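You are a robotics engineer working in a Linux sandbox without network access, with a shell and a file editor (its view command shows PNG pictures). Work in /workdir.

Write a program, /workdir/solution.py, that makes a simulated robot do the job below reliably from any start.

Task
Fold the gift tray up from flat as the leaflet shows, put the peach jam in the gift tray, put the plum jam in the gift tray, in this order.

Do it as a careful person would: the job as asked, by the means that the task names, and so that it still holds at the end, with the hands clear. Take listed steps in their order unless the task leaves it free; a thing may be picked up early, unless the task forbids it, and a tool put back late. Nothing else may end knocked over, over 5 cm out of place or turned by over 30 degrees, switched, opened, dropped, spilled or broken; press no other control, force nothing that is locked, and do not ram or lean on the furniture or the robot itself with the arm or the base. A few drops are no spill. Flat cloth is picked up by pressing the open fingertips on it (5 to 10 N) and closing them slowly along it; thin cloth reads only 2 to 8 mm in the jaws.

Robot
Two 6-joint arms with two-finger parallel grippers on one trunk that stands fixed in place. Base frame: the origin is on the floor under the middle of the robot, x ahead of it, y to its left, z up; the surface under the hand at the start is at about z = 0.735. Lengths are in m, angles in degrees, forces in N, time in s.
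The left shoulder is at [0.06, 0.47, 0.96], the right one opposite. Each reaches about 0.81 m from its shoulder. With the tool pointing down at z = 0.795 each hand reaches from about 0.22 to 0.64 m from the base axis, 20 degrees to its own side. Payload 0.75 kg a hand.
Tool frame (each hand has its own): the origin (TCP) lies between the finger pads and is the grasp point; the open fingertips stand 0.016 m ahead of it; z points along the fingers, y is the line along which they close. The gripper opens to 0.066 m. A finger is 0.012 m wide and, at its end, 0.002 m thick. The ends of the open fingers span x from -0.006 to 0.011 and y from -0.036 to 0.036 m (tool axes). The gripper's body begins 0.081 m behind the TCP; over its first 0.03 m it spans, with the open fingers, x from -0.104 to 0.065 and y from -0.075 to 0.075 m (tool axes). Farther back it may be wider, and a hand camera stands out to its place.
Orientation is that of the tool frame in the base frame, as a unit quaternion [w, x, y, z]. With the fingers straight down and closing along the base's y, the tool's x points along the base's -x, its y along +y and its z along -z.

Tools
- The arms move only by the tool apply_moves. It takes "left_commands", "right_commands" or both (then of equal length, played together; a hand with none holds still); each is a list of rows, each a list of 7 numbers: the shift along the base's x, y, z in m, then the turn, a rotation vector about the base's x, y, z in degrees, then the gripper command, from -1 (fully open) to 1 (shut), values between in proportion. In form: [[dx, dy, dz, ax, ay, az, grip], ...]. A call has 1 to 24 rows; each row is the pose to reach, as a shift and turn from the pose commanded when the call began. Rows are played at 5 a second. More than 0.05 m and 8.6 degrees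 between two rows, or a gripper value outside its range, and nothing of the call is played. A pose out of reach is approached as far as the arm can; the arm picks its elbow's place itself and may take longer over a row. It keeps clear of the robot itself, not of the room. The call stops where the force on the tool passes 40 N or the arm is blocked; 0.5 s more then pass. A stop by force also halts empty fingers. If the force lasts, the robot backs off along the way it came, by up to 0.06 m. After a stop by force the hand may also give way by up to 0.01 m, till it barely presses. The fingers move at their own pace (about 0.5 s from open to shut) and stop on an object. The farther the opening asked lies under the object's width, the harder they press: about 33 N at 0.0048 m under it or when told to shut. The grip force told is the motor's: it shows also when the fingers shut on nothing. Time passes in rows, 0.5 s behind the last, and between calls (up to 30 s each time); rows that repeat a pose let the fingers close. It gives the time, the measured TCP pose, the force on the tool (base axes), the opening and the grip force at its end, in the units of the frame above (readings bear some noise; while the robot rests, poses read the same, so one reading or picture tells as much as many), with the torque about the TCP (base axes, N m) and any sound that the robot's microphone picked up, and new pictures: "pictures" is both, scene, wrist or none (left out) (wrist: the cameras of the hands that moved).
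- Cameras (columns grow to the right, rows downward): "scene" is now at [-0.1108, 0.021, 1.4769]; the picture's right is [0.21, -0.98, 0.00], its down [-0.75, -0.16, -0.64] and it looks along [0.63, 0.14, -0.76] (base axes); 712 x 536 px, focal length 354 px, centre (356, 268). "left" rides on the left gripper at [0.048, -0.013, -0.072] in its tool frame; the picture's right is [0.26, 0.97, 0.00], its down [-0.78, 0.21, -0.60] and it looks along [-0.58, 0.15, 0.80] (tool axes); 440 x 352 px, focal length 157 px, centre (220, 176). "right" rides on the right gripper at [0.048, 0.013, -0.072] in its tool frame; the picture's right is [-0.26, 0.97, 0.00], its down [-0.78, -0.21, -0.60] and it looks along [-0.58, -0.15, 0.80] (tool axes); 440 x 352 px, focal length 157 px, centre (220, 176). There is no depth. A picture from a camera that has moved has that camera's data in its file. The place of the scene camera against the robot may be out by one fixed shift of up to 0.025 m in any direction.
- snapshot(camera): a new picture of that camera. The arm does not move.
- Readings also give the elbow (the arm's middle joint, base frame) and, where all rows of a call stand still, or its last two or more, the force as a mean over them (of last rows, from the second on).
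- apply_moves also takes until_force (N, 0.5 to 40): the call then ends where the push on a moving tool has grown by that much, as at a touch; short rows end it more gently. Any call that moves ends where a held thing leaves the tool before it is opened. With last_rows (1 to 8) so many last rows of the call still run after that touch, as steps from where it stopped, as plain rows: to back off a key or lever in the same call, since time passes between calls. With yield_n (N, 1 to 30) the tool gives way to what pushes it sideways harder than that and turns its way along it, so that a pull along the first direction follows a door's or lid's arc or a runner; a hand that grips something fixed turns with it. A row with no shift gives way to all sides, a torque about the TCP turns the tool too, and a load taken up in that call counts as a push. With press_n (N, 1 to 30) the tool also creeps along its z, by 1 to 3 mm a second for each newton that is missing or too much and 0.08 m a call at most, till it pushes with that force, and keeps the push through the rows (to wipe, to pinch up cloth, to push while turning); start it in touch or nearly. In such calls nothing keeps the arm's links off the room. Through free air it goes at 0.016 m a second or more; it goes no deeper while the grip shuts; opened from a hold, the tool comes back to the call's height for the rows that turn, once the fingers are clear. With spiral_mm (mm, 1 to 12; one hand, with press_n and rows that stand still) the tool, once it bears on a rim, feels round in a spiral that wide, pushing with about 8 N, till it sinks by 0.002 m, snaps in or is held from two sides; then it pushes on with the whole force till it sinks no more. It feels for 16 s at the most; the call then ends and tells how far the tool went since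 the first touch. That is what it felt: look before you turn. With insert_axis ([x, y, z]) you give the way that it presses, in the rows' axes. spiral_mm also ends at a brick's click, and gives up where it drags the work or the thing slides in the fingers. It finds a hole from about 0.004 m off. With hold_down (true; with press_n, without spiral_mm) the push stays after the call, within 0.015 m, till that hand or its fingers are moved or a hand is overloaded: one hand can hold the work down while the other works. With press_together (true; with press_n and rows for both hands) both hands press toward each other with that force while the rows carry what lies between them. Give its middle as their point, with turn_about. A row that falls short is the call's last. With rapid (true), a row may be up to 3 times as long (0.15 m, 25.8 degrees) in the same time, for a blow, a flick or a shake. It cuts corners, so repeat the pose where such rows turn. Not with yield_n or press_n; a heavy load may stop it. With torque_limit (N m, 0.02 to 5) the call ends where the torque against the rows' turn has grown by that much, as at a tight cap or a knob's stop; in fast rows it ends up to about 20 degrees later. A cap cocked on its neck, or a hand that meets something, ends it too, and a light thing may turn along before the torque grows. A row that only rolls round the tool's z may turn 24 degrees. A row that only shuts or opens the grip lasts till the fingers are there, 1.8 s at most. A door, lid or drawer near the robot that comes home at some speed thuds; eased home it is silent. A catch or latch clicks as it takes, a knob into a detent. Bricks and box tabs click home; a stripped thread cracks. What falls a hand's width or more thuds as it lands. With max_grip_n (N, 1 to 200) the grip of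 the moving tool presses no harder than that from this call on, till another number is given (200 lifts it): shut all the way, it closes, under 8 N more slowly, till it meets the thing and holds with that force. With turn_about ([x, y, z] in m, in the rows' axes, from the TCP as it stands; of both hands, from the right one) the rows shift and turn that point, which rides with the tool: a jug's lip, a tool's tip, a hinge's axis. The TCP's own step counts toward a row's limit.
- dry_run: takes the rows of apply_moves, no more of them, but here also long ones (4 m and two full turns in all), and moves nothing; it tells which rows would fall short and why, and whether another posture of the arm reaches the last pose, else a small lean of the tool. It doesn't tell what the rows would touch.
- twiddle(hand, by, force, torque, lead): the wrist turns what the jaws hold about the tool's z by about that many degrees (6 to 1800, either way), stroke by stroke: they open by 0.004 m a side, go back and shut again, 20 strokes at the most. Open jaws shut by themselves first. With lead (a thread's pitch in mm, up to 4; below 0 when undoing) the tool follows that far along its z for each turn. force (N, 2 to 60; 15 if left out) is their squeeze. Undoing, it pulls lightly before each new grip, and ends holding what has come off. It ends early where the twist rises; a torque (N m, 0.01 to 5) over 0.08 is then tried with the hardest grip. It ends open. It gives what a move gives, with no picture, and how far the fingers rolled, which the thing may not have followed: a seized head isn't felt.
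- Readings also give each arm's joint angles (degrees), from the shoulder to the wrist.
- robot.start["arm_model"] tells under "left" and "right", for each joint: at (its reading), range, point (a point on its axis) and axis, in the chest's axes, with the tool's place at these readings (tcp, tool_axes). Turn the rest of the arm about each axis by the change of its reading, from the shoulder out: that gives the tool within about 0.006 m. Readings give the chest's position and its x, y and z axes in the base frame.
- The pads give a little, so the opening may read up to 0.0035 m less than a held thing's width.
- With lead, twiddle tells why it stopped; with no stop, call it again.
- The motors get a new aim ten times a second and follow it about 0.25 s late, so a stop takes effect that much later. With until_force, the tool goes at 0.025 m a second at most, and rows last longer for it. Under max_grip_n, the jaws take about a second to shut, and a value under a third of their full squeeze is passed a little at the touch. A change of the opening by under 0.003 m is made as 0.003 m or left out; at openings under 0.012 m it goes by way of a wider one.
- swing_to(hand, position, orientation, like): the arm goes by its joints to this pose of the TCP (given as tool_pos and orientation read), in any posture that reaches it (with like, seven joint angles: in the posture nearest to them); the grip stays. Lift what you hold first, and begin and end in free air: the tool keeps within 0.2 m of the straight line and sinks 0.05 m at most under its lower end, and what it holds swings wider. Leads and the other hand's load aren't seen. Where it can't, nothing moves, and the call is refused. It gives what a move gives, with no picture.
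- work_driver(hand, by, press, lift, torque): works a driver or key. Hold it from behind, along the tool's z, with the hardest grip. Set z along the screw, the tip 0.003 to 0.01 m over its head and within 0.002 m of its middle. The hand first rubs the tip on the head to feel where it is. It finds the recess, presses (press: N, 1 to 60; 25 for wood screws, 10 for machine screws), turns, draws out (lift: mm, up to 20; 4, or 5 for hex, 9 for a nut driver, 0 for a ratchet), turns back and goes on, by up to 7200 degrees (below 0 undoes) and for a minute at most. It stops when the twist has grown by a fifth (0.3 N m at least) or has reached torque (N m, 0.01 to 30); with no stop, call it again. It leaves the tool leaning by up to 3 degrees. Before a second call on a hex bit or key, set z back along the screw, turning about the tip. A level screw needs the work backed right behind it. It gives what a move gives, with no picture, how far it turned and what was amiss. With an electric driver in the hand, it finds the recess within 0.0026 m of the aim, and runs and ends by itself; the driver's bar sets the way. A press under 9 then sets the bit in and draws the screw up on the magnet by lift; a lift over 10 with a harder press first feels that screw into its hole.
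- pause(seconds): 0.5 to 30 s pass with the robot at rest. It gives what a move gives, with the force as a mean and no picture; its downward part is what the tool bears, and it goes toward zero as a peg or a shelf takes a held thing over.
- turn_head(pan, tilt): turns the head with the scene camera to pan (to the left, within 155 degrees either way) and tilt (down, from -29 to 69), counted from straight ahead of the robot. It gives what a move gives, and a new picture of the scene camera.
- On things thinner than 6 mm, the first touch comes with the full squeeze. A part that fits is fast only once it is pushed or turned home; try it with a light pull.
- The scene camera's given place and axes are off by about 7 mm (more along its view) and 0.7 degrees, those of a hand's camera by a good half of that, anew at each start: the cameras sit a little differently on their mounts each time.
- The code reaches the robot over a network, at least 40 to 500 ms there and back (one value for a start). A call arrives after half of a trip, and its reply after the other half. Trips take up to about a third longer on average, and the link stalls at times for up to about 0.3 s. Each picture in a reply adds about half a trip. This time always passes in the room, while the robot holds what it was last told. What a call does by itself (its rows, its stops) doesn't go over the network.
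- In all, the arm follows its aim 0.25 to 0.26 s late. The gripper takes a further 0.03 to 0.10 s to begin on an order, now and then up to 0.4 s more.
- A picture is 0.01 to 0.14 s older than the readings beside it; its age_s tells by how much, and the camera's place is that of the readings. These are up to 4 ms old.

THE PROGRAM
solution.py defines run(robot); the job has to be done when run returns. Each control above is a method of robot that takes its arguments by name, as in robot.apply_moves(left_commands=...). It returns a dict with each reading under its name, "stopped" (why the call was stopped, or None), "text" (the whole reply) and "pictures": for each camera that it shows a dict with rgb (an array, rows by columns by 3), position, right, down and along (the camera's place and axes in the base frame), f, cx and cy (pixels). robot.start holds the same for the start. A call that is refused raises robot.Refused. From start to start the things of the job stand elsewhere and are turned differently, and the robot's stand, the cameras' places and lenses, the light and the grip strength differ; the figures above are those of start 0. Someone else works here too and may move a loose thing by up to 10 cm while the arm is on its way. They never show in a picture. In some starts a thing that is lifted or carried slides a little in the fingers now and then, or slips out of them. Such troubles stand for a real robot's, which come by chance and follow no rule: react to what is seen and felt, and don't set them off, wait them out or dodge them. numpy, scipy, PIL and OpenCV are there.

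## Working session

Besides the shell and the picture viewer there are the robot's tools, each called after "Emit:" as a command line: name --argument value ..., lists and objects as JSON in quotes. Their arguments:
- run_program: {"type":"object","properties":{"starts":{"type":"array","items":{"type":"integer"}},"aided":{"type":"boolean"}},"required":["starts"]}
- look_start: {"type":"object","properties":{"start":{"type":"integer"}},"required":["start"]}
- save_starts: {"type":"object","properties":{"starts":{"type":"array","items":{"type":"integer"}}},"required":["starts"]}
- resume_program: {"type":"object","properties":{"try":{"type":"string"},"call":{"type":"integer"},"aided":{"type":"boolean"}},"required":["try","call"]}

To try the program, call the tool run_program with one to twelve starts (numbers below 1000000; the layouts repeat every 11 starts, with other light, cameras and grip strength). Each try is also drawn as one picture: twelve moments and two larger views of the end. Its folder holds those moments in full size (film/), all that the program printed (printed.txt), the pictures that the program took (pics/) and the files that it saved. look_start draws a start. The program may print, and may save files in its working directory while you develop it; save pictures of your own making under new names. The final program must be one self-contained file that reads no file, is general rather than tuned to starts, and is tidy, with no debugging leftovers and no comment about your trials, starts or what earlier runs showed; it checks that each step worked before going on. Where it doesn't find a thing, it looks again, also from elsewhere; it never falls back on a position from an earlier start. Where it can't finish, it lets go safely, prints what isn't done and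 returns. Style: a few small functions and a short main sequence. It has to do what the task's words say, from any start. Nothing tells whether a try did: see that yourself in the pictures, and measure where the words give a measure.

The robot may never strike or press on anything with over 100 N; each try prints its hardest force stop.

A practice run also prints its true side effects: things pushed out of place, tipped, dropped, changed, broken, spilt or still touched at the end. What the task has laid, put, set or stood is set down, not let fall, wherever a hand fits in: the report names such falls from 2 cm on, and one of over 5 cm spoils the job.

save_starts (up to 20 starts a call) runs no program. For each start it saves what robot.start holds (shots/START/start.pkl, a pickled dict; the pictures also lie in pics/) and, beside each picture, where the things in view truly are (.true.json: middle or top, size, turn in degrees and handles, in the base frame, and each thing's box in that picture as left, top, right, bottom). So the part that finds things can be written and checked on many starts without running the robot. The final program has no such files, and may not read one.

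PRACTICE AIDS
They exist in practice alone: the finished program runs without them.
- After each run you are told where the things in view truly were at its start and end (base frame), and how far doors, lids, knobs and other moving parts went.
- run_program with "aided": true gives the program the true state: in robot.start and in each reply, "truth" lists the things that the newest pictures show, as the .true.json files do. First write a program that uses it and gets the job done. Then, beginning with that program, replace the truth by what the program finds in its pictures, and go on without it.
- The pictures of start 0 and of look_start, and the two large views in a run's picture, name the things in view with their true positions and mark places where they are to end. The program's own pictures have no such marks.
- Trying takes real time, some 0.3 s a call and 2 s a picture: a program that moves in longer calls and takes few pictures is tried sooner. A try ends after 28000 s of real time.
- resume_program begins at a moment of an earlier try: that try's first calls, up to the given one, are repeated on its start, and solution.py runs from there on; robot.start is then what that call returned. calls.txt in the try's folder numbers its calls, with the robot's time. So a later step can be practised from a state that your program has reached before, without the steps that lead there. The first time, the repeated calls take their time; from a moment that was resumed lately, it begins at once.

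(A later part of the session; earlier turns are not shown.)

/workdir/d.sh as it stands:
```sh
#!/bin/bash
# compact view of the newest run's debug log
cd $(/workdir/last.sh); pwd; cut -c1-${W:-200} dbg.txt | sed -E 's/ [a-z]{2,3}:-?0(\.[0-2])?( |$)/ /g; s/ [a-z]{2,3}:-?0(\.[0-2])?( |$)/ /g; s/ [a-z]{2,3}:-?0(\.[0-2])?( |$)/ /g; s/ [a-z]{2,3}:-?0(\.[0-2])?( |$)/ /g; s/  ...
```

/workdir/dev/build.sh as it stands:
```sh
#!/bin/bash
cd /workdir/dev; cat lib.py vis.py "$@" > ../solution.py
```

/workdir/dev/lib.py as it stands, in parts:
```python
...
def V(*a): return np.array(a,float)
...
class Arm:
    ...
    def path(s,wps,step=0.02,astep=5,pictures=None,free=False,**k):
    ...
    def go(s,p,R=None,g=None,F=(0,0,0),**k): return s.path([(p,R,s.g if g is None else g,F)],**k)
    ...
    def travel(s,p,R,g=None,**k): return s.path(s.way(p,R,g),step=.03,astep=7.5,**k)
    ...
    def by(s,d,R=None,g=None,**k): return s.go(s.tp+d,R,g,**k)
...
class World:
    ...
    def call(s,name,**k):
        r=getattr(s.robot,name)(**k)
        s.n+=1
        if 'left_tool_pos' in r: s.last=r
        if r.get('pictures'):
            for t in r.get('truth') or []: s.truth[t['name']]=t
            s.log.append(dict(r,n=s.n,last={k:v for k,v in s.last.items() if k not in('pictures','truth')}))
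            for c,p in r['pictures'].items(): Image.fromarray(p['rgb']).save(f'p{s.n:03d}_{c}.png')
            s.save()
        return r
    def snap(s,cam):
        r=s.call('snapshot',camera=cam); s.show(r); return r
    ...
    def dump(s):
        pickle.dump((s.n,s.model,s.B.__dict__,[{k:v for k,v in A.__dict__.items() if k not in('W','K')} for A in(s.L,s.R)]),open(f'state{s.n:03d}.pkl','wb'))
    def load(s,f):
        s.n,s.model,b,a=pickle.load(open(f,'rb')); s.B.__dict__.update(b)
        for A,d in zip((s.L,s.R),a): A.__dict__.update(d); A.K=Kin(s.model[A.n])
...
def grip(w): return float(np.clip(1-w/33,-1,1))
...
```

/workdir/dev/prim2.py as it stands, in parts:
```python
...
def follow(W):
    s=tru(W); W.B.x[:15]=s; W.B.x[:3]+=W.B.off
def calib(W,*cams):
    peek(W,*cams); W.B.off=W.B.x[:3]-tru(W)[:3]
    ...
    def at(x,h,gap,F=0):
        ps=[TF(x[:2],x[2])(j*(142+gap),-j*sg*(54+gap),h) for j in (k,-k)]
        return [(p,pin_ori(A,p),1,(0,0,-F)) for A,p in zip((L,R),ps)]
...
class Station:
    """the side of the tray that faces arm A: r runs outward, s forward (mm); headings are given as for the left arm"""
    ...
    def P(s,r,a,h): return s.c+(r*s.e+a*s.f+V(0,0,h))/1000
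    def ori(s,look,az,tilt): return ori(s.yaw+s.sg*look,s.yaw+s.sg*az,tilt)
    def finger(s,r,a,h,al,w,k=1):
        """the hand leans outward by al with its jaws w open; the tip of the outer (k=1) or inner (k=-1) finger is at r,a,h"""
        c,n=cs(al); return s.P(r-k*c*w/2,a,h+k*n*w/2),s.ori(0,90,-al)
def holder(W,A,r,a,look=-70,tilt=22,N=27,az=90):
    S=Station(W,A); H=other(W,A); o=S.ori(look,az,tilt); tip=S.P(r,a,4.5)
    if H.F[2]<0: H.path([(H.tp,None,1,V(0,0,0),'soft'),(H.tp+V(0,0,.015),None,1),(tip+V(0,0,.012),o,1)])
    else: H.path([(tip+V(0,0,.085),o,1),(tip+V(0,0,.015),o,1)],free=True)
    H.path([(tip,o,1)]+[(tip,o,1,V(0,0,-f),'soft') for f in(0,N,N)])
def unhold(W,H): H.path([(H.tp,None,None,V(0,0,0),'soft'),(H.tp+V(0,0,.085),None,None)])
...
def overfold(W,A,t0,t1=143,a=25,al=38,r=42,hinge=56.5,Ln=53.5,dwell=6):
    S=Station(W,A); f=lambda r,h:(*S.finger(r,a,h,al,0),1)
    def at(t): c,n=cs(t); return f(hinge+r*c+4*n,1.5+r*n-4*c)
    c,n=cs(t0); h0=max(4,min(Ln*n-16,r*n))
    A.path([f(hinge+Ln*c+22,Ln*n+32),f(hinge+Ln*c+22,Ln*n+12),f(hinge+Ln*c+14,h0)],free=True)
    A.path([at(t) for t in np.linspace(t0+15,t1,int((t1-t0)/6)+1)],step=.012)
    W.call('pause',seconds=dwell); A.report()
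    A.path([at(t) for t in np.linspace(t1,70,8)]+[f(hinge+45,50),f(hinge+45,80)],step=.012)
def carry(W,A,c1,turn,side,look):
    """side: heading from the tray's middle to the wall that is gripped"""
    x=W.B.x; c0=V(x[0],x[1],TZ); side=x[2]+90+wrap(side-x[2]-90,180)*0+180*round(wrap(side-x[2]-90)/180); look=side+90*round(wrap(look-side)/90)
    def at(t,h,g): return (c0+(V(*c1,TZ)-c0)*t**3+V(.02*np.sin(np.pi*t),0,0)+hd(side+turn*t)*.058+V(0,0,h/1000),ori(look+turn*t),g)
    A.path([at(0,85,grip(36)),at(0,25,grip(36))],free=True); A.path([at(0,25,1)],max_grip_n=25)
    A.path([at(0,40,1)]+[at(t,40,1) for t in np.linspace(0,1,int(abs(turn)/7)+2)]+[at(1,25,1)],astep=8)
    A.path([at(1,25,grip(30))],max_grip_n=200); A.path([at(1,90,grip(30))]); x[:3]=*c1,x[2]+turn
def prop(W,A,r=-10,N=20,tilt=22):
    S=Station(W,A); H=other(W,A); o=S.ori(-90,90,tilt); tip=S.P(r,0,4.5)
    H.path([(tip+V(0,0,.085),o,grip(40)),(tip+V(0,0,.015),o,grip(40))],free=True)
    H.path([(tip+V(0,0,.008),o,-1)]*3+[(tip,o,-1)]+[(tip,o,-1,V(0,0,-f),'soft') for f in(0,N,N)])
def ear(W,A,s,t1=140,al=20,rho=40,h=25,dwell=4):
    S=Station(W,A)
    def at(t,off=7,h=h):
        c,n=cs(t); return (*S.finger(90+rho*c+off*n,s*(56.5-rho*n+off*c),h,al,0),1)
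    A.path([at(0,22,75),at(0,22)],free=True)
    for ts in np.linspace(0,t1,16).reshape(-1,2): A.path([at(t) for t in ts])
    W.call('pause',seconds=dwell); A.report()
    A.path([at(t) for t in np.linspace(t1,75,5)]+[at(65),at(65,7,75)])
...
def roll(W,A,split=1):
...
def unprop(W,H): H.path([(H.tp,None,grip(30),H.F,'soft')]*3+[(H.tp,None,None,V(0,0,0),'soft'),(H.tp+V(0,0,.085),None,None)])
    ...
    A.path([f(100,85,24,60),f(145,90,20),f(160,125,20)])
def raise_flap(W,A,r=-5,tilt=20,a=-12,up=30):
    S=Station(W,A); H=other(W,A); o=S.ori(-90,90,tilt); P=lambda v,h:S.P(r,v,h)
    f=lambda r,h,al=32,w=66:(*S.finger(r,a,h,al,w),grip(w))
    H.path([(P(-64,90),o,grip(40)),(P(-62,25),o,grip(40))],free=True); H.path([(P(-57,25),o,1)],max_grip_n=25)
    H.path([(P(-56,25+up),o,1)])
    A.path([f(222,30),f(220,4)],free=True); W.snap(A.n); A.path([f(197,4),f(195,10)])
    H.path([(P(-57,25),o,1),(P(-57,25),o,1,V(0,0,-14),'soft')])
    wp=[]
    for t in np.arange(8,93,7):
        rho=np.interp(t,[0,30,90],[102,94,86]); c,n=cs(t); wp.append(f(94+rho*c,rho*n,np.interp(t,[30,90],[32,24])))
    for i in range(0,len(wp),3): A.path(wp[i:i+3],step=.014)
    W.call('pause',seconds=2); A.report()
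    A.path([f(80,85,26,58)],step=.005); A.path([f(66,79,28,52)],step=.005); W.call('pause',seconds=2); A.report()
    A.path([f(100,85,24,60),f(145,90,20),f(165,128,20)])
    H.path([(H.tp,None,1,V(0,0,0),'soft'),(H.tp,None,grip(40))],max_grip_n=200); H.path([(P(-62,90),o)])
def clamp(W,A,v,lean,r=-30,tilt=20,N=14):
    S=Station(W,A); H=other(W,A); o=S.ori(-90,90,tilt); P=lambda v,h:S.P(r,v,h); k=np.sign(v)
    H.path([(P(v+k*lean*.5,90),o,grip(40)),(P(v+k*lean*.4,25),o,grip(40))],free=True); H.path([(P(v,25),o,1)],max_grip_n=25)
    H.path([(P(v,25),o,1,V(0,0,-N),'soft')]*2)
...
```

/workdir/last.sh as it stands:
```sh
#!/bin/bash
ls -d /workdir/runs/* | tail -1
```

Emit:
resume_program --try "058_start0" --call 191 --aided true

```text
start 0: the program crashed; ended at 375 s after 3 calls; force stops 0; side effects: gift tray right side is still touched; gift tray right inner is still touched; picture: runs/059_start0/film.png
truly, at the start (base frame, m): gift tray middle [0.42, -0.012, 0.736], turned -66.0 degrees; peach jam middle [0.559, 0.241, 0.782], turned 71.0 degrees; gift tray inside top [0.423, -0.01, 0.738], turned -66.0 degrees; plum jam middle [0.461, 0.292, 0.782], turned 51.0 degrees; gift tray front wall middle [0.344, -0.047, 0.736], turned to -0.0 degrees (shut 90.0, open 0.0); gift tray right front ear middle [0.393, -0.15, 0.736], turned to -0.0 degrees (shut 90.0, open 0.0); gift tray left front ear middle [0.298, 0.058, 0.736], turned to -0.0 degrees (shut 90.0, open 0.0); gift tray right outer wall middle [0.469, -0.121, 0.736], turned to 0.0 degrees (shut 90.0, open 0.0); gift tray left outer wall middle [0.37, 0.097, 0.736], turned to 0.0 degrees (shut 90.0, open 0.0); gift tray right wall top middle [0.482, -0.148, 0.736], turned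 to -0.0 degrees (shut 90.0, open 0.0); gift tray back wall middle [0.495, 0.022, 0.736], turned to -0.0 degrees (shut 90.0, open 0.0); gift tray left wall top middle [0.358, 0.124, 0.736], turned to -0.0 degrees (shut 90.0, open 0.0); gift tray right inner wall middle [0.494, -0.175, 0.736], turned to -0.0 degrees (shut 90.0, open 0.0); gift tray right back ear middle [0.542, -0.083, 0.736], turned to -0.0 degrees (shut 90.0, open 0.0); gift tray left back ear middle [0.447, 0.126, 0.736], turned to 0.0 degrees (shut 90.0, open 0.0); gift tray left inner wall middle [0.345, 0.151, 0.736], turned to -0.0 degrees (shut 90.0, open 0.0)
truly, at the end (base frame, m): gift tray middle [0.331, -0.109, 0.738], turned 90.0 degrees; peach jam middle [0.559, 0.241, 0.782], turned 71.0 degrees; gift tray inside top [0.327, -0.109, 0.74], turned 90.0 degrees; plum jam middle [0.461, 0.292, 0.782], turned 51.0 degrees; gift tray right outer wall middle [0.332, -0.016, 0.763], turned to 90.1 degrees (shut 90.0, open 0.0); gift tray right inner wall middle [0.332, -0.022, 0.766], turned to 112.1 degrees (shut 90.0, open 0.0); gift tray right wall top middle [0.332, -0.018, 0.791], turned to 67.8 degrees (shut 90.0, open 0.0); gift tray right back ear middle [0.296, -0.019, 0.765], turned to 89.6 degrees (shut 90.0, open 0.0); gift tray back wall middle [0.271, -0.109, 0.765], turned to 82.5 degrees (shut 90.0, open 0.0); gift tray front wall middle [0.388, -0.109, 0.765], turned to 89.2 degrees (shut 90.0, open 0.0); gift tray left front ear middle [0.364, -0.203, 0.766], turned to 80.2 degrees (shut 90.0, open 0.0); gift tray left outer wall middle [0.331, -0.229, 0.741], turned to 0.4 degrees (shut 90.0, open 0.0); gift tray left inner wall middle [0.331, -0.288, 0.743], turned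 to 0.0 degrees (shut 90.0, open 0.0); small jam board middle [0.51, 0.267, 0.741], turned 63.0 degrees
truly, parts that move: gift tray front wall turns from 90 (shut) to 0 (open) degrees: -0 at the start, -0 to 89.4 on the way, 89.2 at the end; gift tray right front ear turns from 90 (shut) to 0 (open) degrees: -0 at the start, -0 to -0 on the way, -0 at the end; gift tray left front ear turns from 90 (shut) to 0 (open) degrees: -0 at the start, -0 to 80.2 on the way, 80.2 at the end; gift tray right outer wall turns from 90 (shut) to 0 (open) degrees: 0 at the start, 0 to 90.1 on the way, 90.1 at the end; gift tray left outer wall turns from 90 (shut) to 0 (open) degrees: 0 at the start, 0 to 0.4 on the way, 0.4 at the end; gift tray right wall top turns from 90 (shut) to 0 (open) degrees: -0 at the start, -0 to 68.7 on the way, 67.8 at the end; gift tray back wall turns from 90 (shut) to 0 (open) degrees: -0 at the start, -0 to 82.5 on the way, 82.5 at the end; gift tray left wall top turns from 90 (shut) to 0 (open) degrees: -0 at the start, -0.1 to -0 on the way, -0.1 at the end
Traceback (most recent call last):
  File "solution.py", line 617, in run
    o=S.ori(60,60,55); H.go(S.P(75,-45,75),o); H.go(S.P(87,-40,62),o); H.go(S.P(87,-40,58),o)
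                       ~~~~^^^^^^^^^^^^^^^^^^
  File "solution.py", line 109, in go
    def go(s,p,R=None,g=None,F=(0,0,0),**k): return s.path([(p,R,s.g if g is None else g,F)],**k)
                                                    ~~~~~~^^^^^^^^^^^^^^^^^^^^^^^^^^^^^^^^^^^^^^^
  File "solution.py", line 99, in path
    rows=s.rows(wps,step,astep)
  File "solution.py", line 81, in rows
    if e>1e-3: log('  UNREACHABLE',s.n,mm(pi),round(e,4),q1); raise RuntimeError('unreachable')
                                                              ^^^^^^^^^^^^^^^^^^^^^^^^^^^^^^^^^
RuntimeError: unreachable
```

```bash
cd /workdir; W=380 ./d.sh | sed -E 's/ l[bf]e:[0-9.]+//g'
```

```text
/workdir/runs/059_start0
-0.012 every row is in reach
-0.02 every row is in reach
-0.03 right hand would fall short: row 1 (row 1: the arm would meet the robot's body; short by 0.012 m and 0.0 degrees; no clear posture reaches the last pose from here; it does with the tool turned by [-11.0, 10.0, 0.0] degrees about the base axes)
 UNREACHABLE right [287.2 -35.9 810.] 0.0029 [63.9794 25.4233 128.3163 -172.361 28.833 175.]
194 374.6 s dry_run
    rows=s.rows(wps,step,astep)
  File "solution.py", line 81, in rows
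    if e>1e-3: log('  UNREACHABLE',s.n,mm(pi),round(e,4),q1); raise RuntimeError('unreachable')
                                                              ^^^^^^^^^^^^^^^^^^^^^^^^^^^^^^^^^
RuntimeError: unreachable
```

```bash
cd /workdir/dev; cat > e38.py <<'E'
def run(robot):
    W=World(robot); L,R=W.L,W.R; B=W.B
    W.load('/workdir/runs/058_start0/state191.pkl'); follow(W); W.quiet=False; S=Station(W,L); A=L; H=R
    o=S.ori(35,35,32); H.go(S.P(87,-42,64),o); H.go(S.P(87,-42,58),o)
    try:
        for N in(8,16,22,28,34): H.path([(S.P(87,-42,56),o,1,V(0,0,-N),'soft')]*3)
    except RuntimeError: pass
    W.snap('right'); W.snap('scene'); W.dump()
    H.path([(H.tp,None,1,V(0,0,0),'soft'),(S.P(70,-55,75),o),(S.P(0,-80,120),o)])
    A.path([(A.tp,None,1,V(0,0,0),'soft'),(A.tp,None,grip(40))],max_grip_n=200); A.by(V(0,0,.065))
E
./build.sh prim.py prim2.py e38.py
```

```text
(no output)
```

Emit:
resume_program --try "058_start0" --call 191 --aided true

```text
start 0: the program crashed; ended at 376 s after 1 calls; force stops 0; side effects: gift tray right side is still touched; gift tray right inner is still touched; picture: runs/060_start0/film.png
truly, at the start (base frame, m): gift tray middle [0.42, -0.012, 0.736], turned -66.0 degrees; peach jam middle [0.559, 0.241, 0.782], turned 71.0 degrees; gift tray inside top [0.423, -0.01, 0.738], turned -66.0 degrees; plum jam middle [0.461, 0.292, 0.782], turned 51.0 degrees; gift tray front wall middle [0.344, -0.047, 0.736], turned to -0.0 degrees (shut 90.0, open 0.0); gift tray right front ear middle [0.393, -0.15, 0.736], turned to -0.0 degrees (shut 90.0, open 0.0); gift tray left front ear middle [0.298, 0.058, 0.736], turned to -0.0 degrees (shut 90.0, open 0.0); gift tray right outer wall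 middle [0.469, -0.121, 0.736], turned to 0.0 degrees (shut 90.0, open 0.0); gift tray left outer wall middle [0.37, 0.097, 0.736], turned to 0.0 degrees (shut 90.0, open 0.0); gift tray right wall top middle [0.482, -0.148, 0.736], turned to -0.0 degrees (shut 90.0, open 0.0); gift tray back wall middle [0.495, 0.022, 0.736], turned to -0.0 degrees (shut 90.0, open 0.0); gift tray left wall top middle [0.358, 0.124, 0.736], turned to -0.0 degrees (shut 90.0, open 0.0); gift tray right inner wall middle [0.494, -0.175, 0.736], turned to -0.0 degrees (shut 90.0, open 0.0); gift tray right back ear middle [0.542, -0.083, 0.736], turned to -0.0 degrees (shut 90.0, open 0.0); gift tray left back ear middle [0.447, 0.126, 0.736], turned to 0.0 degrees (shut 90.0, open 0.0); gift tray left inner wall middle [0.345, 0.151, 0.736], turned to -0.0 degrees (shut 90.0, open 0.0)
truly, at the end (base frame, m): gift tray middle [0.331, -0.109, 0.738], turned 90.0 degrees; peach jam middle [0.559, 0.241, 0.782], turned 71.0 degrees; gift tray inside top [0.327, -0.109, 0.74], turned 90.0 degrees; plum jam middle [0.461, 0.292, 0.782], turned 51.0 degrees; gift tray right outer wall middle [0.332, -0.016, 0.763], turned to 90.1 degrees (shut 90.0, open 0.0); gift tray right inner wall middle [0.332, -0.022, 0.766], turned to 112.1 degrees (shut 90.0, open 0.0); gift tray right wall top middle [0.332, -0.018, 0.791], turned to 67.8 degrees (shut 90.0, open 0.0); gift tray right back ear middle [0.296, -0.019, 0.765], turned to 89.6 degrees (shut 90.0, open 0.0); gift tray back wall middle [0.272, -0.109, 0.765], turned to 82.5 degrees (shut 90.0, open 0.0); gift tray front wall middle [0.388, -0.109, 0.765], turned to 89.2 degrees (shut 90.0, open 0.0); gift tray left front ear middle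 [0.364, -0.203, 0.766], turned to 80.2 degrees (shut 90.0, open 0.0); gift tray left inner wall middle [0.331, -0.288, 0.743], turned to 0.0 degrees (shut 90.0, open 0.0); small jam board middle [0.51, 0.267, 0.741], turned 63.0 degrees
truly, parts that move: gift tray front wall turns from 90 (shut) to 0 (open) degrees: -0 at the start, -0 to 89.2 on the way, 89.2 at the end; gift tray right front ear turns from 90 (shut) to 0 (open) degrees: -0 at the start, -0 to -0 on the way, -0 at the end; gift tray left front ear turns from 90 (shut) to 0 (open) degrees: -0 at the start, -0 to 80.2 on the way, 80.2 at the end; gift tray right outer wall turns from 90 (shut) to 0 (open) degrees: 0 at the start, 0 to 90.1 on the way, 90.1 at the end; gift tray left outer wall turns from 90 (shut) to 0 (open) degrees: 0 at the start, 0 to 0.4 on the way, 0.4 at the end; gift tray right wall top turns from 90 (shut) to 0 (open) degrees: -0 at the start, -0 to 67.8 on the way, 67.8 at the end; gift tray back wall turns from 90 (shut) to 0 (open) degrees: -0 at the start, -0 to 82.5 on the way, 82.5 at the end; gift tray left wall top turns from 90 (shut) to 0 (open) degrees: -0 at the start, -0 to -0 on the way, -0 at the end
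Traceback (most recent call last):
  File "solution.py", line 615, in run
    o=S.ori(35,35,32); H.go(S.P(87,-42,64),o); H.go(S.P(87,-42,58),o)
                       ~~~~^^^^^^^^^^^^^^^^^^
  File "solution.py", line 109, in go
    def go(s,p,R=None,g=None,F=(0,0,0),**k): return s.path([(p,R,s.g if g is None else g,F)],**k)
                                                    ~~~~~~^^^^^^^^^^^^^^^^^^^^^^^^^^^^^^^^^^^^^^^
  File "solution.py", line 107, in path
    if not s.took(ch[-1],r,free): break
           ~~~~~~^^^^^^^^^^^^^^^
  File "solution.py", line 92, in took
    s.report(); raise RuntimeError('stopped')
                ^^^^^^^^^^^^^^^^^^^^^^^^^^^^^
RuntimeError: stopped
```

```bash
cd /workdir; W=380 ./d.sh | sed -E 's/ l[bf]e:[0-9.]+//g'
```

```text
/workdir/runs/060_start0
#192 r aim [87 42 64] d [-0.2 1. 0.] F [-10 3 3] w 0.0 g 25.5 | [331 -109] 90 tilt1 bw:82.5 fw:89.2 rbe:89.6 riw:112.1 row:90.1 rwt:67.8 right hand out of reach, approached as far as the arm can: row 4 (row 4: the arm would meet the other arm; short by 0.003 m and 4.0 degrees)
192 375.6 s apply_moves
           ~~~~~~^^^^^^^^^^^^^^^
  File "solution.py", line 92, in took
    s.report(); raise RuntimeError('stopped')
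                ^^^^^^^^^^^^^^^^^^^^^^^^^^^^^
RuntimeError: stopped
```

```bash
cd /workdir/runs; for d in 040_start0 047_start0; do grep -v TRUTH $d/dbg.txt | sed -E 's/ +/ /g; s/\[ /[/g; s/ d \[[^]]*\]//; s/ w [0-9.]+ g [0-9.]+//' | awk '{k=""; for(i=1;i<=NF;i++) if($i~/^[bf]w:/) {split($i,a,":"); k=k int(a[2]/1.5)}; if(k!=p) print; p=k}' | cut -c1-150 | head -20; done; cat /workdir/dev/e3[01].py | head -3
```

```text
#89 r aim [-10 0 20] F [1 -3 4] | [332 -109] 91 bw:80.5 fw:78.6
#92 l aim [131 57 25] F [10 7 4] | [334 -108] 91 bw:85.5 fw:78.5 rbe:20.1
#99 l aim [64 25 25] F [14 7 3] | [334 -108] 91 bw:83.8 fw:78.5 rbe:137
#101 l aim [113 23 75] F [0 1 -7] | [334 -108] 91 bw:77.9 fw:78.5 rbe:79.1
#103 l aim [131 -57 25] F [-11 -13 -6] | [334 -108] 91 bw:77.9 fw:84.8 rbe:79.1 rfe:14.9
#104 l aim [129 -44 25] F [-11 -11 -6] | [334 -108] 91 bw:77.9 fw:86.7 rbe:79.1 rfe:31.4
#109 l aim [75 -19 25] F [14 9 3] | [334 -108] 91 bw:77.9 fw:83 rbe:79.1 rfe:122
#110 l aim [64 -25 25] F [15 8 4] | [334 -108] 91 bw:77.9 fw:77.1 rbe:79.1 rfe:137
#111 l aim [64 -25 25] F [10 7 2] | [334 -108] 91 bw:77.9 fw:76 rbe:79.1 rfe:137
#112 l aim [113 -23 75] F [-1 0 -6] | [334 -108] 91 bw:77.9 fw:74.1 rbe:79.1 rfe:79.1
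#114 r aim [-11 2 90] F [-1 2 -8] | [326 -108] 90 bw:77.9 fw:74.1 rbe:79 rfe:79.1
 LOOK ('left', 'right', 'scene') 507 739 [326.5 -110.1] 89.5 w+:79~1 w-:74~1 e++:79~1 e+-:79~1 [0. -0.5 -0.2 2.3 -1. 0.4] [-0.7 -0.1 -0.2 -0.1 2.2 3.1
#120 l aim [15 0 20] F [-4 -3 4] | [326 -108] 90 bw:77.9 fw:74.1 rbe:79 rfe:79.1
#122 r aim [-130 78 25] F [1 -1 4] | [327 -108] 90 bw:78.4 fw:74.1 lbe:3 rbe:79 rfe:79.1
#123 r aim [-131 57 25] F [-5 9 6] | [327 -108] 90 bw:84.6 fw:74.1 lbe:27 rbe:79 rfe:79.1
#129 r aim [-75 19 25] F [-8 6 4] | [327 -108] 90 bw:83.3 fw:74.1 lbe:118 rbe:79 rfe:79.1
#130 r aim [-64 25 25] F [-8 6 5] | [327 -108] 90 bw:81.4 fw:74.1 lbe:134 rbe:79 rfe:79.1
#132 r aim [-113 23 75] F [0 2 -9] | [327 -108] 90 bw:78.8 fw:74.1 lbe:77.5 rbe:79 rfe:79.1
#134 r aim [-131 -57 25] F [4 -11 -7] | [327 -108] 90 bw:78.8 fw:86.8 lbe:77.5 lfe:15.1 rbe:79 rfe:79.1
#135 r aim [-129 -44 25] F [4 -12 -5] | [327 -108] 90 bw:78.8 fw:87.5 lbe:77.5 lfe:30.5 rbe:79 rfe:79.1
#139 r aim [-88 -16 25] F [-7 7 6] | [327 -108] 90 bw:78.8 fw:86.2 lbe:77.5 lfe:102 rbe:79 rfe:79.1
#140 r aim [-75 -19 25] F [-7 8 4] | [327 -108] 90 bw:78.8 fw:82 lbe:77.5 lfe:124 rbe:79 rfe:79.1
#141 r aim [-64 -25 25] F [-8 8 4] | [327 -108] 90 bw:78.8 fw:75.8 lbe:77.5 lfe:139 rbe:79 rfe:79.1
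#142 r aim [-64 -25 25] F [-6 5 2] | [327 -108] 90 bw:78.8 fw:74.4 lbe:77.5 lfe:140 rbe:79 rfe:79.1
#143 r aim [-113 -23 75] F [0 2 -8] | [327 -108] 90 bw:78.8 fw:73.3 lbe:77.4 lfe:80.5 rbe:79 rfe:79.1
 LOOK ('left', 'right', 'scene') 406 555 [324.5 -110.3] 89.5 w+:79~1 w-:73~1 e++:79~1 e+-:79~2 e-+:78~1 e--:80~1 i+:0~2 t-:0~2 i-:0~2 [0.1 -0.4 -0.2 2
#150 r aim [-97 0 62] F [3 -2 4] | [324 -108] 90 bw:78.8 fw:73.3 lbe:77.4 lfe:80.4 rbe:79 rfe:79.1
#152 r aim [-97 0 53] F [-3 3 11] | [326 -108] 91 bw:78.8 fw:76.8 lbe:76.9 lfe:80.5 rbe:79 rfe:79.1
#153 r aim [-97 0 50] F [1 -2 23] | [326 -108] 91 bw:82.1 fw:79.3 lbe:76.3 lfe:80 rbe:79 rfe:79.1
#154 r aim [-97 0 48] F [-3 3 19] | [326 -108] 90 bw:86.4 fw:83.1 lbe:74.4 lfe:78.5 rbe:79 rfe:79.1
def run(robot):
    W=World(robot); L,R=W.L,W.R; B=W.B
    W.load('/workdir/runs/045_start0/state172.pkl'); follow(W); W.quiet=False; A=L; S=Station(W,A)
```

```bash
cd /workdir/dev; python3 - <<'E'
s=open('prim2.py').read()
s=s.replace("def raise_flap(W,A,r=-5,tilt=20,a=-12,up=30):","def raise_flap(W,A,r=-5,tilt=20,a=-12,up=30,keep=False):")
s=s.replace("    H.path([(H.tp,None,1,V(0,0,0),'soft'),(H.tp,None,grip(40))],max_grip_n=200); H.path([(P(-62,90),o)])","    if not keep: H.path([(H.tp,None,1,V(0,0,0),'soft'),(H.tp,None,grip(40))],max_grip_n=200); H.path([(P(-62,90),o)])")
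s=s.replace("for ts in np.linspace(0,t1,16).reshape(-1,2): A.path([at(t) for t in ts])","for ts in np.linspace(0,t1,16).reshape(-1,8): A.path([at(t) for t in ts])")
open('prim2.py','w').write(s)
E
cat > e39.py <<'E'
def run(robot):
    W=World(robot); L,R=W.L,W.R; B=W.B
    W.load('/workdir/runs/035_start0/state066.pkl'); follow(W)
    L.by(V(0,.08,0))
    holder(W,L,-20,-15,N=15); overfold(W,L,70,t1=158); unhold(W,R); follow(W)
    R.by(V(0,-.08,0)); holder(W,R,-20,-15,N=15); overfold(W,R,76,t1=156); unhold(W,L); follow(W); W.dump()
    L.go(V(.36,.15,.9),ori(0,-90,15)); R.go(V(.4,-.14,.85),ori(0))
    carry(W,R,(.33,-.11),90-B.x[2],-90,0); follow(W); S=Station(W,L)
    R.travel(S.P(-10,0,90),S.ori(-90,90,22),g=1); L.travel(S.P(150,0,90),S.ori(0,90,-20),g=1); L.go(S.P(150,0,70));  calib(W,'left','right','scene'); W.dump()
    prop(W,L); ear(W,L,-1); ear(W,L,1)
    unprop(W,R); S=Station(W,R); R.travel(*S.finger(150,-78,100,20,0),g=1); L.travel(S.P(-20,0,90),S.ori(-90,90,22),g=grip(40))
    calib(W,'left','right','scene'); prop(W,R,-15); ear(W,R,-1); ear(W,R,1); unprop(W,L); W.dump()
    S=Station(W,L); L.travel(*S.finger(212,0,70,12,60),g=grip(60)); R.travel(S.P(-60,0,90),S.ori(-90,90,8),g=grip(60))
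    calib(W,'left','right','scene'); W.dump()
    raise_flap(W,L,r=-30,keep=True); follow(W); W.dump(); roll(W,L); W.snap('scene'); W.dump()
E
./build.sh prim.py prim2.py e39.py
```

```text
(no output)
```

Emit:
resume_program --try "035_start0" --call 66 --aided true

```text
start 0: the program crashed; ended at 248 s after 34 calls; force stops 1, the hardest at 40 N; side effects: gift tray is still touched; gift tray right back ear is still touched; picture: runs/061_start0/film.png
truly, at the start (base frame, m): gift tray middle [0.42, -0.012, 0.736], turned -66.0 degrees; peach jam middle [0.559, 0.241, 0.782], turned 71.0 degrees; gift tray inside top [0.423, -0.01, 0.738], turned -66.0 degrees; plum jam middle [0.461, 0.292, 0.782], turned 51.0 degrees; gift tray front wall middle [0.344, -0.047, 0.736], turned to -0.0 degrees (shut 90.0, open 0.0); gift tray right front ear middle [0.393, -0.15, 0.736], turned to -0.0 degrees (shut 90.0, open 0.0); gift tray left front ear middle [0.298, 0.058, 0.736], turned to -0.0 degrees (shut 90.0, open 0.0); gift tray right outer wall middle [0.469, -0.121, 0.736], turned to 0.0 degrees (shut 90.0, open 0.0); gift tray left outer wall middle [0.37, 0.097, 0.736], turned to 0.0 degrees (shut 90.0, open 0.0); gift tray right wall top middle [0.482, -0.148, 0.736], turned to -0.0 degrees (shut 90.0, open 0.0); gift tray back wall middle [0.495, 0.022, 0.736], turned to -0.0 degrees (shut 90.0, open 0.0); gift tray left wall top middle [0.358, 0.124, 0.736], turned to -0.0 degrees (shut 90.0, open 0.0); gift tray right inner wall middle [0.494, -0.175, 0.736], turned to -0.0 degrees (shut 90.0, open 0.0); gift tray right back ear middle [0.542, -0.083, 0.736], turned to -0.0 degrees (shut 90.0, open 0.0); gift tray left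 back ear middle [0.447, 0.126, 0.736], turned to 0.0 degrees (shut 90.0, open 0.0); gift tray left inner wall middle [0.345, 0.151, 0.736], turned to -0.0 degrees (shut 90.0, open 0.0)
truly, at the end (base frame, m): gift tray middle [0.336, -0.112, 0.736], turned 91.0 degrees; peach jam middle [0.559, 0.241, 0.782], turned 71.0 degrees; gift tray inside top [0.332, -0.112, 0.738], turned 91.0 degrees; plum jam middle [0.461, 0.292, 0.782], turned 51.0 degrees; gift tray right back ear middle [0.262, 0.001, 0.756], turned to -9.8 degrees (shut 90.0, open 0.0); gift tray front wall middle [0.395, -0.111, 0.763], turned to 85.7 degrees (shut 90.0, open 0.0); gift tray back wall middle [0.267, -0.113, 0.76], turned to 60.8 degrees (shut 90.0, open 0.0); gift tray right outer wall middle [0.335, 0.008, 0.737], turned to 0.7 degrees (shut 90.0, open 0.0); gift tray right wall top middle [0.334, 0.038, 0.737], turned to -0.2 degrees (shut 90.0, open 0.0); gift tray left outer wall middle [0.338, -0.232, 0.737], turned to 0.4 degrees (shut 90.0, open 0.0); gift tray right inner wall middle [0.334, 0.067, 0.738], turned to 0.0 degrees (shut 90.0, open 0.0); gift tray left front ear middle [0.401, -0.225, 0.761], turned to -12.1 degrees (shut 90.0, open 0.0); gift tray left back ear middle [0.266, -0.228, 0.757], turned to -8.4 degrees (shut 90.0, open 0.0); gift tray left wall top middle [0.338, -0.262, 0.737], turned to -0.2 degrees (shut 90.0, open 0.0); gift tray right front ear middle [0.398, 0.003, 0.761], turned to -12.1 degrees (shut 90.0, open 0.0); gift tray left inner wall middle [0.339, -0.291, 0.737], turned to -0.0 degrees (shut 90.0, open 0.0)
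truly, parts that move: gift tray front wall turns from 90 (shut) to 0 (open) degrees: -0 at the start, -0 to 146.7 on the way, 85.7 at the end; gift tray right front ear turns from 90 (shut) to 0 (open) degrees: -0 at the start, -27.9 to -0 on the way, -12.1 at the end; gift tray left front ear turns from 90 (shut) to 0 (open) degrees: -0 at the start, -27.9 to 0.1 on the way, -12.1 at the end; gift tray right outer wall turns from 90 (shut) to 0 (open) degrees: 0 at the start, 0 to 0.7 on the way, 0.7 at the end; gift tray left outer wall turns from 90 (shut) to 0 (open) degrees: 0 at the start, 0 to 1 on the way, 0.4 at the end; gift tray right wall top turns from 90 (shut) to 0 (open) degrees: -0 at the start, -0.2 to -0 on the way, -0.2 at the end; gift tray back wall turns from 90 (shut) to 0 (open) degrees: -0 at the start, -0 to 144.2 on the way, 60.8 at the end; gift tray left wall top turns from 90 (shut) to 0 (open) degrees: -0 at the start, -0.2 to -0 on the way, -0.2 at the end
Traceback (most recent call last):
  File "solution.py", line 621, in run
    prop(W,L); ear(W,L,-1); ear(W,L,1)
               ~~~^^^^^^^^
  File "solution.py", line 532, in ear
    for ts in np.linspace(0,t1,16).reshape(-1,8): A.path([at(t) for t in ts])
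                                                  ~~~~~~^^^^^^^^^^^^^^^^^^^^^
  File "solution.py", line 107, in path
    if not s.took(ch[-1],r,free): break
           ~~~~~~^^^^^^^^^^^^^^^
  File "solution.py", line 92, in took
    s.report(); raise RuntimeError('stopped')
                ^^^^^^^^^^^^^^^^^^^^^^^^^^^^^
RuntimeError: stopped
```

```bash
cd /workdir; W=280 ./d.sh | grep -vE "TRUTH|tip in" | sed -E 's/ d \[[^]]*\]//; s/ w [0-9.]+ g [0-9.]+//; s/aim //' | awk '{k=""; for(i=1;i<=NF;i++) if($i~/^(bw|fw|riw|rwt):/) {split($i,a,":"); k=k int(a[2]/2)}; if(k!=p) print; p=k}' | cut -c1-190
```

```text
#67 l [-31 90 90] F [13 -9 -4] | [421 -56] -9 bw:69.3 fw:78.5
#68 r [-15 -20 20] F [1 0 4] | [421 -56] -9 bw:69.3 fw:77.7
#69 r [-15 -20 4] F [4 3 16] | [422 -55] -9 bw:69.3 fw:66.4
#71 l [25 19 21] F [-18 19 13] | [423 -58] -10 bw:141.3 fw:66.3 lbe:-12.1 rbe:-12.1
#72 l [25 19 21] F [-12 13 10] | [423 -58] -10 bw:144.2 fw:66.3 lbe:-22 rbe:-22
#73 l [25 102 80] F [1 -1 -6] | [423 -58] -10 bw:85.2 fw:66.3 lbe:-8.4 rbe:-8.4
#76 l [-15 20 20] F [4 -3 4] | [423 -58] -10 bw:79.4 fw:66.3 lbe:-8.4 rbe:-8.4
#77 l [-15 20 4] F [-4 2 15] | [423 -58] -10 bw:66.5 fw:66.3 lbe:-8.4 rbe:-8.4
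#79 r [25 -20 22] F [-10 -19 16] | [425 -55] -9 bw:67.2 fw:143.4 lbe:-8.4 lfe:-17 rbe:-8.4 rfe:-17
#80 r [25 -20 22] F [-6 -13 10] | [425 -55] -9 bw:67.2 fw:146.7 lbe:-8.4 lfe:-27.9 rbe:-8.4 rfe:-27.9
#81 r [25 -102 80] F [-1 -1 -8] | [425 -55] -9 bw:67.1 fw:86.8 lbe:-8.4 lfe:-12.1 rbe:-8.4 rfe:-12.1
#82 l [-15 20 90] F [-1 1 -6] | [425 -55] -9 bw:68.2 fw:86.8 lbe:-8.4 lfe:-12.1 rbe:-8.4 rfe:-12.1
#86 r [0 -58 25] F [5 8 8] | [425 -55] -9 bw:68.3 fw:89.4 lbe:-8.4 lfe:-12.1 rbe:-8.4 rfe:-12.1
#88 r [-29 -58 25] F [-2 -2 3] | [332 -111] 91 bw:68.4 fw:86.9 lbe:-8.4 lfe:-12.1 rbe:-8.4 rfe:-12.1
 LOOK ('left', 'right', 'scene') 409 692 [332.1 -112.6] 90.0 w+:69~1 w-:87~0 e++:-9~1 e+-:-12~1 e-+:-8~1 e--:-12~1 [0.1 -0.5 -0. 2.1 -1. 0.5] [-0.7 -0.2 -0.2 -0. 1.7 3.]
#97 r [-10 0 20] F [2 -3 4] | [332 -111] 91 bw:68.4 fw:86.9 lbe:-8.4 lfe:-12.1 rbe:-8.4 rfe:-12.1
#98 r [-10 0 4] F [-2 3 20] | [333 -109] 91 bw:68.5 fw:85.7 lbe:-8.4 lfe:-12.1 rbe:-8.4 rfe:-12.1
#99 l [130 78 25] F [16 8 22] | [333 -110] 91 bw:62.5 fw:85.7 lbe:-8.4 lfe:-12.1 rbe:-10.7 rfe:-12.1
#100 l [113 23 25] F [-7 -4 5] | [336 -112] 91 bw:61.4 fw:85.7 lbe:-8.4 lfe:-12.1 rbe:-10.1 rfe:-12.1 stopped in row 2 (left hand): the force on the tool passed its limit at 40 N (the readin
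100 247.8 s apply_moves
```

```bash
cd /workdir/dev; python3 - <<'E'
s=open('prim2.py').read()
s=s.replace("A.path([at(0,22,75),at(0,22)],free=True)","A.path([at(0,42,75),at(0,42,30)],free=True)")
open('prim2.py','w').write(s)
E
cat > e39.py <<'E'
def run(robot):
    W=World(robot); L,R=W.L,W.R; B=W.B
    W.load('/workdir/runs/035_start0/state066.pkl'); follow(W)
    L.by(V(0,.08,0))
    holder(W,L,-8,-15,N=15); overfold(W,L,70,t1=163); unhold(W,R); follow(W)
    R.by(V(0,-.08,0)); holder(W,R,-8,-15,N=15); overfold(W,R,76,t1=159); unhold(W,L); follow(W); W.dump()
    L.go(V(.36,.15,.9),ori(0,-90,15)); R.go(V(.4,-.14,.85),ori(0))
    carry(W,R,(.345,-.10),90-B.x[2],-90,0); follow(W); S=Station(W,L)
    R.travel(S.P(-10,0,90),S.ori(-90,90,22),g=1); L.travel(S.P(150,0,90),S.ori(0,90,-20),g=1); L.go(S.P(150,0,70));  calib(W,'left','right','scene'); W.dump()
    prop(W,L); ear(W,L,-1); ear(W,L,1)
    unprop(W,R); S=Station(W,R); R.travel(*S.finger(150,-78,100,20,0),g=1); L.travel(S.P(-20,0,90),S.ori(-90,90,22),g=grip(40))
    calib(W,'left','right','scene'); prop(W,R,-15); ear(W,R,-1); ear(W,R,1); unprop(W,L); W.dump()
    S=Station(W,L); L.travel(*S.finger(212,0,70,12,60),g=grip(60)); R.travel(S.P(-60,0,90),S.ori(-90,90,8),g=grip(60))
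    calib(W,'left','right','scene'); W.dump()
    clamp(W,L,56,10,N=1); R.path([(R.tp,None,grip(30))]*2,max_grip_n=200); R.by(V(0,0,.065)); follow(W)
    raise_flap(W,L,r=-30,keep=True); follow(W); W.dump(); roll(W,L); W.snap('scene'); W.dump()
E
./build.sh prim.py prim2.py e39.py
cat > /workdir/k.sh <<'E'
#!/bin/bash
# lines of the newest log where the named hinges changed
W=400 /workdir/d.sh | grep -vE "TRUTH|tip in" | sed -E 's/ d \[[^]]*\]//; s/ g [0-9.]+//; s/aim //; s/(:-?[0-9]+)\.[0-9]/\1/g' | awk -v P="^(${1:-bw|fw|riw|rwt|liw|lwt}):" '{k=""; for(i=1;i<=NF;i++) if($i~P) {split($i,a,":"); k=k int(a[2]/3)}; if(k!=p||$0~/stopped|click|Error/) print; p=k}' | cut -c1-${C:-170}
E
chmod +x /workdir/k.sh
```

```text
(no output)
```

Emit:
resume_program --try "035_start0" --call 66 --aided true

```text
start 0: the program crashed; ended at 318 s after 61 calls; force stops 1, the hardest at 40 N; side effects: none; picture: runs/062_start0/film.png
truly, at the start (base frame, m): gift tray middle [0.42, -0.012, 0.736], turned -66.0 degrees; peach jam middle [0.559, 0.241, 0.782], turned 71.0 degrees; gift tray inside top [0.423, -0.01, 0.738], turned -66.0 degrees; plum jam middle [0.461, 0.292, 0.782], turned 51.0 degrees; gift tray front wall middle [0.344, -0.047, 0.736], turned to -0.0 degrees (shut 90.0, open 0.0); gift tray right front ear middle [0.393, -0.15, 0.736], turned to -0.0 degrees (shut 90.0, open 0.0); gift tray left front ear middle [0.298, 0.058, 0.736], turned to -0.0 degrees (shut 90.0, open 0.0); gift tray right outer wall middle [0.469, -0.121, 0.736], turned to 0.0 degrees (shut 90.0, open 0.0); gift tray left outer wall middle [0.37, 0.097, 0.736], turned to 0.0 degrees (shut 90.0, open 0.0); gift tray right wall top middle [0.482, -0.148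, 0.736], turned to -0.0 degrees (shut 90.0, open 0.0); gift tray back wall middle [0.495, 0.022, 0.736], turned to -0.0 degrees (shut 90.0, open 0.0); gift tray left wall top middle [0.358, 0.124, 0.736], turned to -0.0 degrees (shut 90.0, open 0.0); gift tray right inner wall middle [0.494, -0.175, 0.736], turned to -0.0 degrees (shut 90.0, open 0.0); gift tray right back ear middle [0.542, -0.083, 0.736], turned to -0.0 degrees (shut 90.0, open 0.0); gift tray left back ear middle [0.447, 0.126, 0.736], turned to 0.0 degrees (shut 90.0, open 0.0); gift tray left inner wall middle [0.345, 0.151, 0.736], turned to -0.0 degrees (shut 90.0, open 0.0)
truly, at the end (base frame, m): gift tray middle [0.343, -0.1, 0.736], turned 90.0 degrees; peach jam middle [0.559, 0.241, 0.782], turned 71.0 degrees; gift tray inside top [0.339, -0.1, 0.738], turned 90.0 degrees; plum jam middle [0.461, 0.292, 0.782], turned 51.0 degrees; gift tray back wall middle [0.283, -0.1, 0.763], turned to 82.6 degrees (shut 90.0, open 0.0); gift tray left front ear middle [0.38, -0.193, 0.765], turned to 82.8 degrees (shut 90.0, open 0.0); gift tray front wall middle [0.404, -0.1, 0.763], turned to 81.2 degrees (shut 90.0, open 0.0); gift tray right back ear middle [0.307, -0.006, 0.765], turned to 79.6 degrees (shut 90.0, open 0.0); gift tray right front ear middle [0.379, -0.007, 0.765], turned to 82.0 degrees (shut 90.0, open 0.0); gift tray left back ear middle [0.308, -0.195, 0.765], turned to 78.9 degrees (shut 90.0, open 0.0); gift tray left outer wall middle [0.344, -0.22, 0.737], turned to 0.6 degrees (shut 90.0, open 0.0); gift tray left wall top middle [0.344, -0.25, 0.737], turned to -0.1 degrees (shut 90.0, open 0.0); gift tray right outer wall middle [0.342, 0.02, 0.737], turned to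 0.8 degrees (shut 90.0, open 0.0); gift tray left inner wall middle [0.344, -0.279, 0.737], turned to -0.1 degrees (shut 90.0, open 0.0); gift tray right wall top middle [0.342, 0.05, 0.737], turned to -0.1 degrees (shut 90.0, open 0.0); gift tray right inner wall middle [0.342, 0.079, 0.738], turned to -0.0 degrees (shut 90.0, open 0.0)
truly, parts that move: gift tray front wall turns from 90 (shut) to 0 (open) degrees: -0 at the start, -0 to 149.5 on the way, 81.2 at the end; gift tray right front ear turns from 90 (shut) to 0 (open) degrees: -0 at the start, -39.1 to 142.3 on the way, 82 at the end; gift tray left front ear turns from 90 (shut) to 0 (open) degrees: -0 at the start, -39.1 to 143.6 on the way, 82.8 at the end; gift tray right outer wall turns from 90 (shut) to 0 (open) degrees: 0 at the start, 0 to 0.8 on the way, 0.8 at the end; gift tray left outer wall turns from 90 (shut) to 0 (open) degrees: 0 at the start, 0 to 0.9 on the way, 0.6 at the end; gift tray right wall top turns from 90 (shut) to 0 (open) degrees: -0 at the start, -0.2 to -0 on the way, -0.1 at the end; gift tray back wall turns from 90 (shut) to 0 (open) degrees: -0 at the start, -0 to 147 on the way, 82.6 at the end; gift tray left wall top turns from 90 (shut) to 0 (open) degrees: -0 at the start, -0.2 to -0 on the way, -0.1 at the end
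Traceback (most recent call last):
  File "solution.py", line 623, in run
    calib(W,'left','right','scene'); prop(W,R,-15); ear(W,R,-1); ear(W,R,1); unprop(W,L); W.dump()
                                                                             ~~~~~~^^^^^
  File "solution.py", line 567, in unprop
    def unprop(W,H): H.path([(H.tp,None,grip(30),H.F,'soft')]*3+[(H.tp,None,None,V(0,0,0),'soft'),(H.tp+V(0,0,.085),None,None)])
                     ~~~~~~^^^^^^^^^^^^^^^^^^^^^^^^^^^^^^^^^^^^^^^^^^^^^^^^^^^^^^^^^^^^^^^^^^^^^^^^^^^^^^^^^^^^^^^^^^^^^^^^^^^^^
  File "solution.py", line 107, in path
    if not s.took(ch[-1],r,free): break
           ~~~~~~^^^^^^^^^^^^^^^
  File "solution.py", line 92, in took
    s.report(); raise RuntimeError('stopped')
                ^^^^^^^^^^^^^^^^^^^^^^^^^^^^^
RuntimeError: stopped
```

```bash
cd /workdir; C=230 ./k.sh | sed -E 's/ l[bf]e:[-0-9.]+//g'
```

```text
#67 l [-31 90 90] F [13 -9 -4] w 0.0 | [421 -56] -9 bw:69 fw:78
#69 r [-15 -8 4] F [-1 -2 17] w 0.0 | [422 -55] -9 bw:69 fw:76
#71 l [25 18 18] F [-14 17 15] w 0.0 | [424 -58] -10 bw:143 fw:76 rbe:-16
#72 l [25 18 18] F [-14 15 12] w 0.0 | [424 -58] -10 bw:147 fw:76 rbe:-28
#73 l [25 102 80] F [-1 0 -7] w 0.0 | [424 -58] -10 bw:86 fw:76 rbe:-12
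#77 l [-15 8 4] F [3 -1 19] w 0.0 | [424 -58] -10 bw:76 fw:76 rbe:-12
#79 r [25 -19 20] F [-11 -22 18] w 0.0 | [427 -56] -9 bw:76 fw:145 rbe:-12 rfe:-20
#80 r [25 -19 20] F [-6 -14 12] w 0.0 | [427 -56] -9 bw:76 fw:149 rbe:-12 rfe:-39
#81 r [25 -102 80] F [-1 -1 -7] w 0.0 | [427 -56] -9 bw:76 fw:88 rbe:-12 rfe:-17
 LOOK ('left', 'right', 'scene') 503 794 [348.6 -100.4] 89.9 w+:76~0 w-:88~0 e++:-13~0 e+-:-18~1 e-+:-12~1 e--:-18~1 [0.1 -0.4 -0. 2. -1. 0.5] [-0.7 -0.2 -0.3 0. 1.7 3.]
#97 r [-10 0 20] F [3 -2 4] w 40.0 | [348 -98] 91 bw:76 fw:88 rbe:-12 rfe:-17
#98 r [-10 0 4] F [-3 2 23] w 65.6 | [349 -98] 91 bw:76 fw:85 rbe:-12 rfe:-17
#100 l [113 23 25] F [11 9 3] w 0.0 | [349 -98] 91 bw:86 fw:85 rbe:67 rfe:-17
#103 l [113 23 75] F [0 1 -6] w 0.0 | [349 -98] 91 bw:82 fw:85 rbe:79 rfe:-17
#106 l [64 -25 25] F [15 10 3] w 0.0 | [349 -97] 91 bw:82 fw:83 rbe:79 rfe:142
#108 l [113 -23 75] F [1 1 -6] w 0.0 | [349 -97] 91 bw:82 fw:80 rbe:79 rfe:82
 LOOK ('left', 'right', 'scene') 600 785 [339.1 -102.1] 90.0 w+:83~0 w-:81~0 e++:80~1 e+-:82~1 e-+:-12~1 e--:-18~1 [0.1 -0.5 -0.2 2.3 -1. 0.5] [-0.7 -0. -0.2 0.1 2.1 2.9]
#115 l [15 0 20] F [1 0 4] w 40.0 | [339 -99] 90 bw:82 fw:80 rbe:79 rfe:82
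#118 r [-113 23 25] F [-6 8 4] w 0.0 | [340 -100] 90 bw:84 fw:80 rbe:79 rfe:82
#119 r [-64 25 25] F [-8 7 4] w 0.0 | [340 -100] 90 bw:83 fw:80 rbe:79 rfe:82
#123 r [-113 -23 25] F [5 -11 -6] w 0.0 | [340 -100] 90 bw:82 fw:88 rbe:79 rfe:82
#124 r [-64 -25 25] F [-8 8 4] w 0.0 | [340 -100] 91 bw:82 fw:83 rbe:79 rfe:82
#127 l [15 0 90] F [5 3 0] w 35.6 | [343 -100] 90 bw:82 fw:81 rbe:79 rfe:82 stopped in row 1 (left hand): the force on the tool passed its limit at 40 N (the readings are from after the stop); the commanded pose is n
127 317.5 s apply_moves
    s.report(); raise RuntimeError('stopped')
RuntimeError: stopped
```

```bash
cd /workdir/dev; ls ../runs/062_start0/state*; python3 - <<'E'
s=open('lib.py').read()
s=s.replace("        r=getattr(s.robot,name)(**k)\n","        s.dump(); r=getattr(s.robot,name)(**k)\n")
open('lib.py','w').write(s)
E
cat > e40.py <<'E'
def run(robot):
    W=World(robot); L,R=W.L,W.R; B=W.B
    W.load('/workdir/runs/062_start0/state096.pkl'); follow(W); S=Station(W,L)
    prop(W,L,N=10); ear(W,L,-1); ear(W,L,1)
    unprop(W,R); S=Station(W,R); R.travel(*S.finger(150,-98,100,20,0),g=1); L.travel(S.P(-20,0,90),S.ori(-90,90,22),g=grip(40))
    calib(W,'left','right','scene'); prop(W,R,-15,N=10); ear(W,R,-1); ear(W,R,1); unprop(W,L); W.dump()
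    S=Station(W,L); L.travel(*S.finger(212,0,70,12,60),g=grip(60)); R.travel(S.P(-60,0,90),S.ori(-90,90,8),g=grip(60))
    calib(W,'left','right','scene'); W.dump()
    clamp(W,L,56,10,N=1); R.path([(R.tp,None,grip(30))]*2,max_grip_n=200); R.by(V(0,0,.065)); follow(W)
    raise_flap(W,L,r=-30,keep=True); follow(W); W.dump(); roll(W,L); W.snap('scene'); W.dump()
E
./build.sh prim.py prim2.py e40.py
```

```text
../runs/062_start0/state082.pkl
../runs/062_start0/state096.pkl
```

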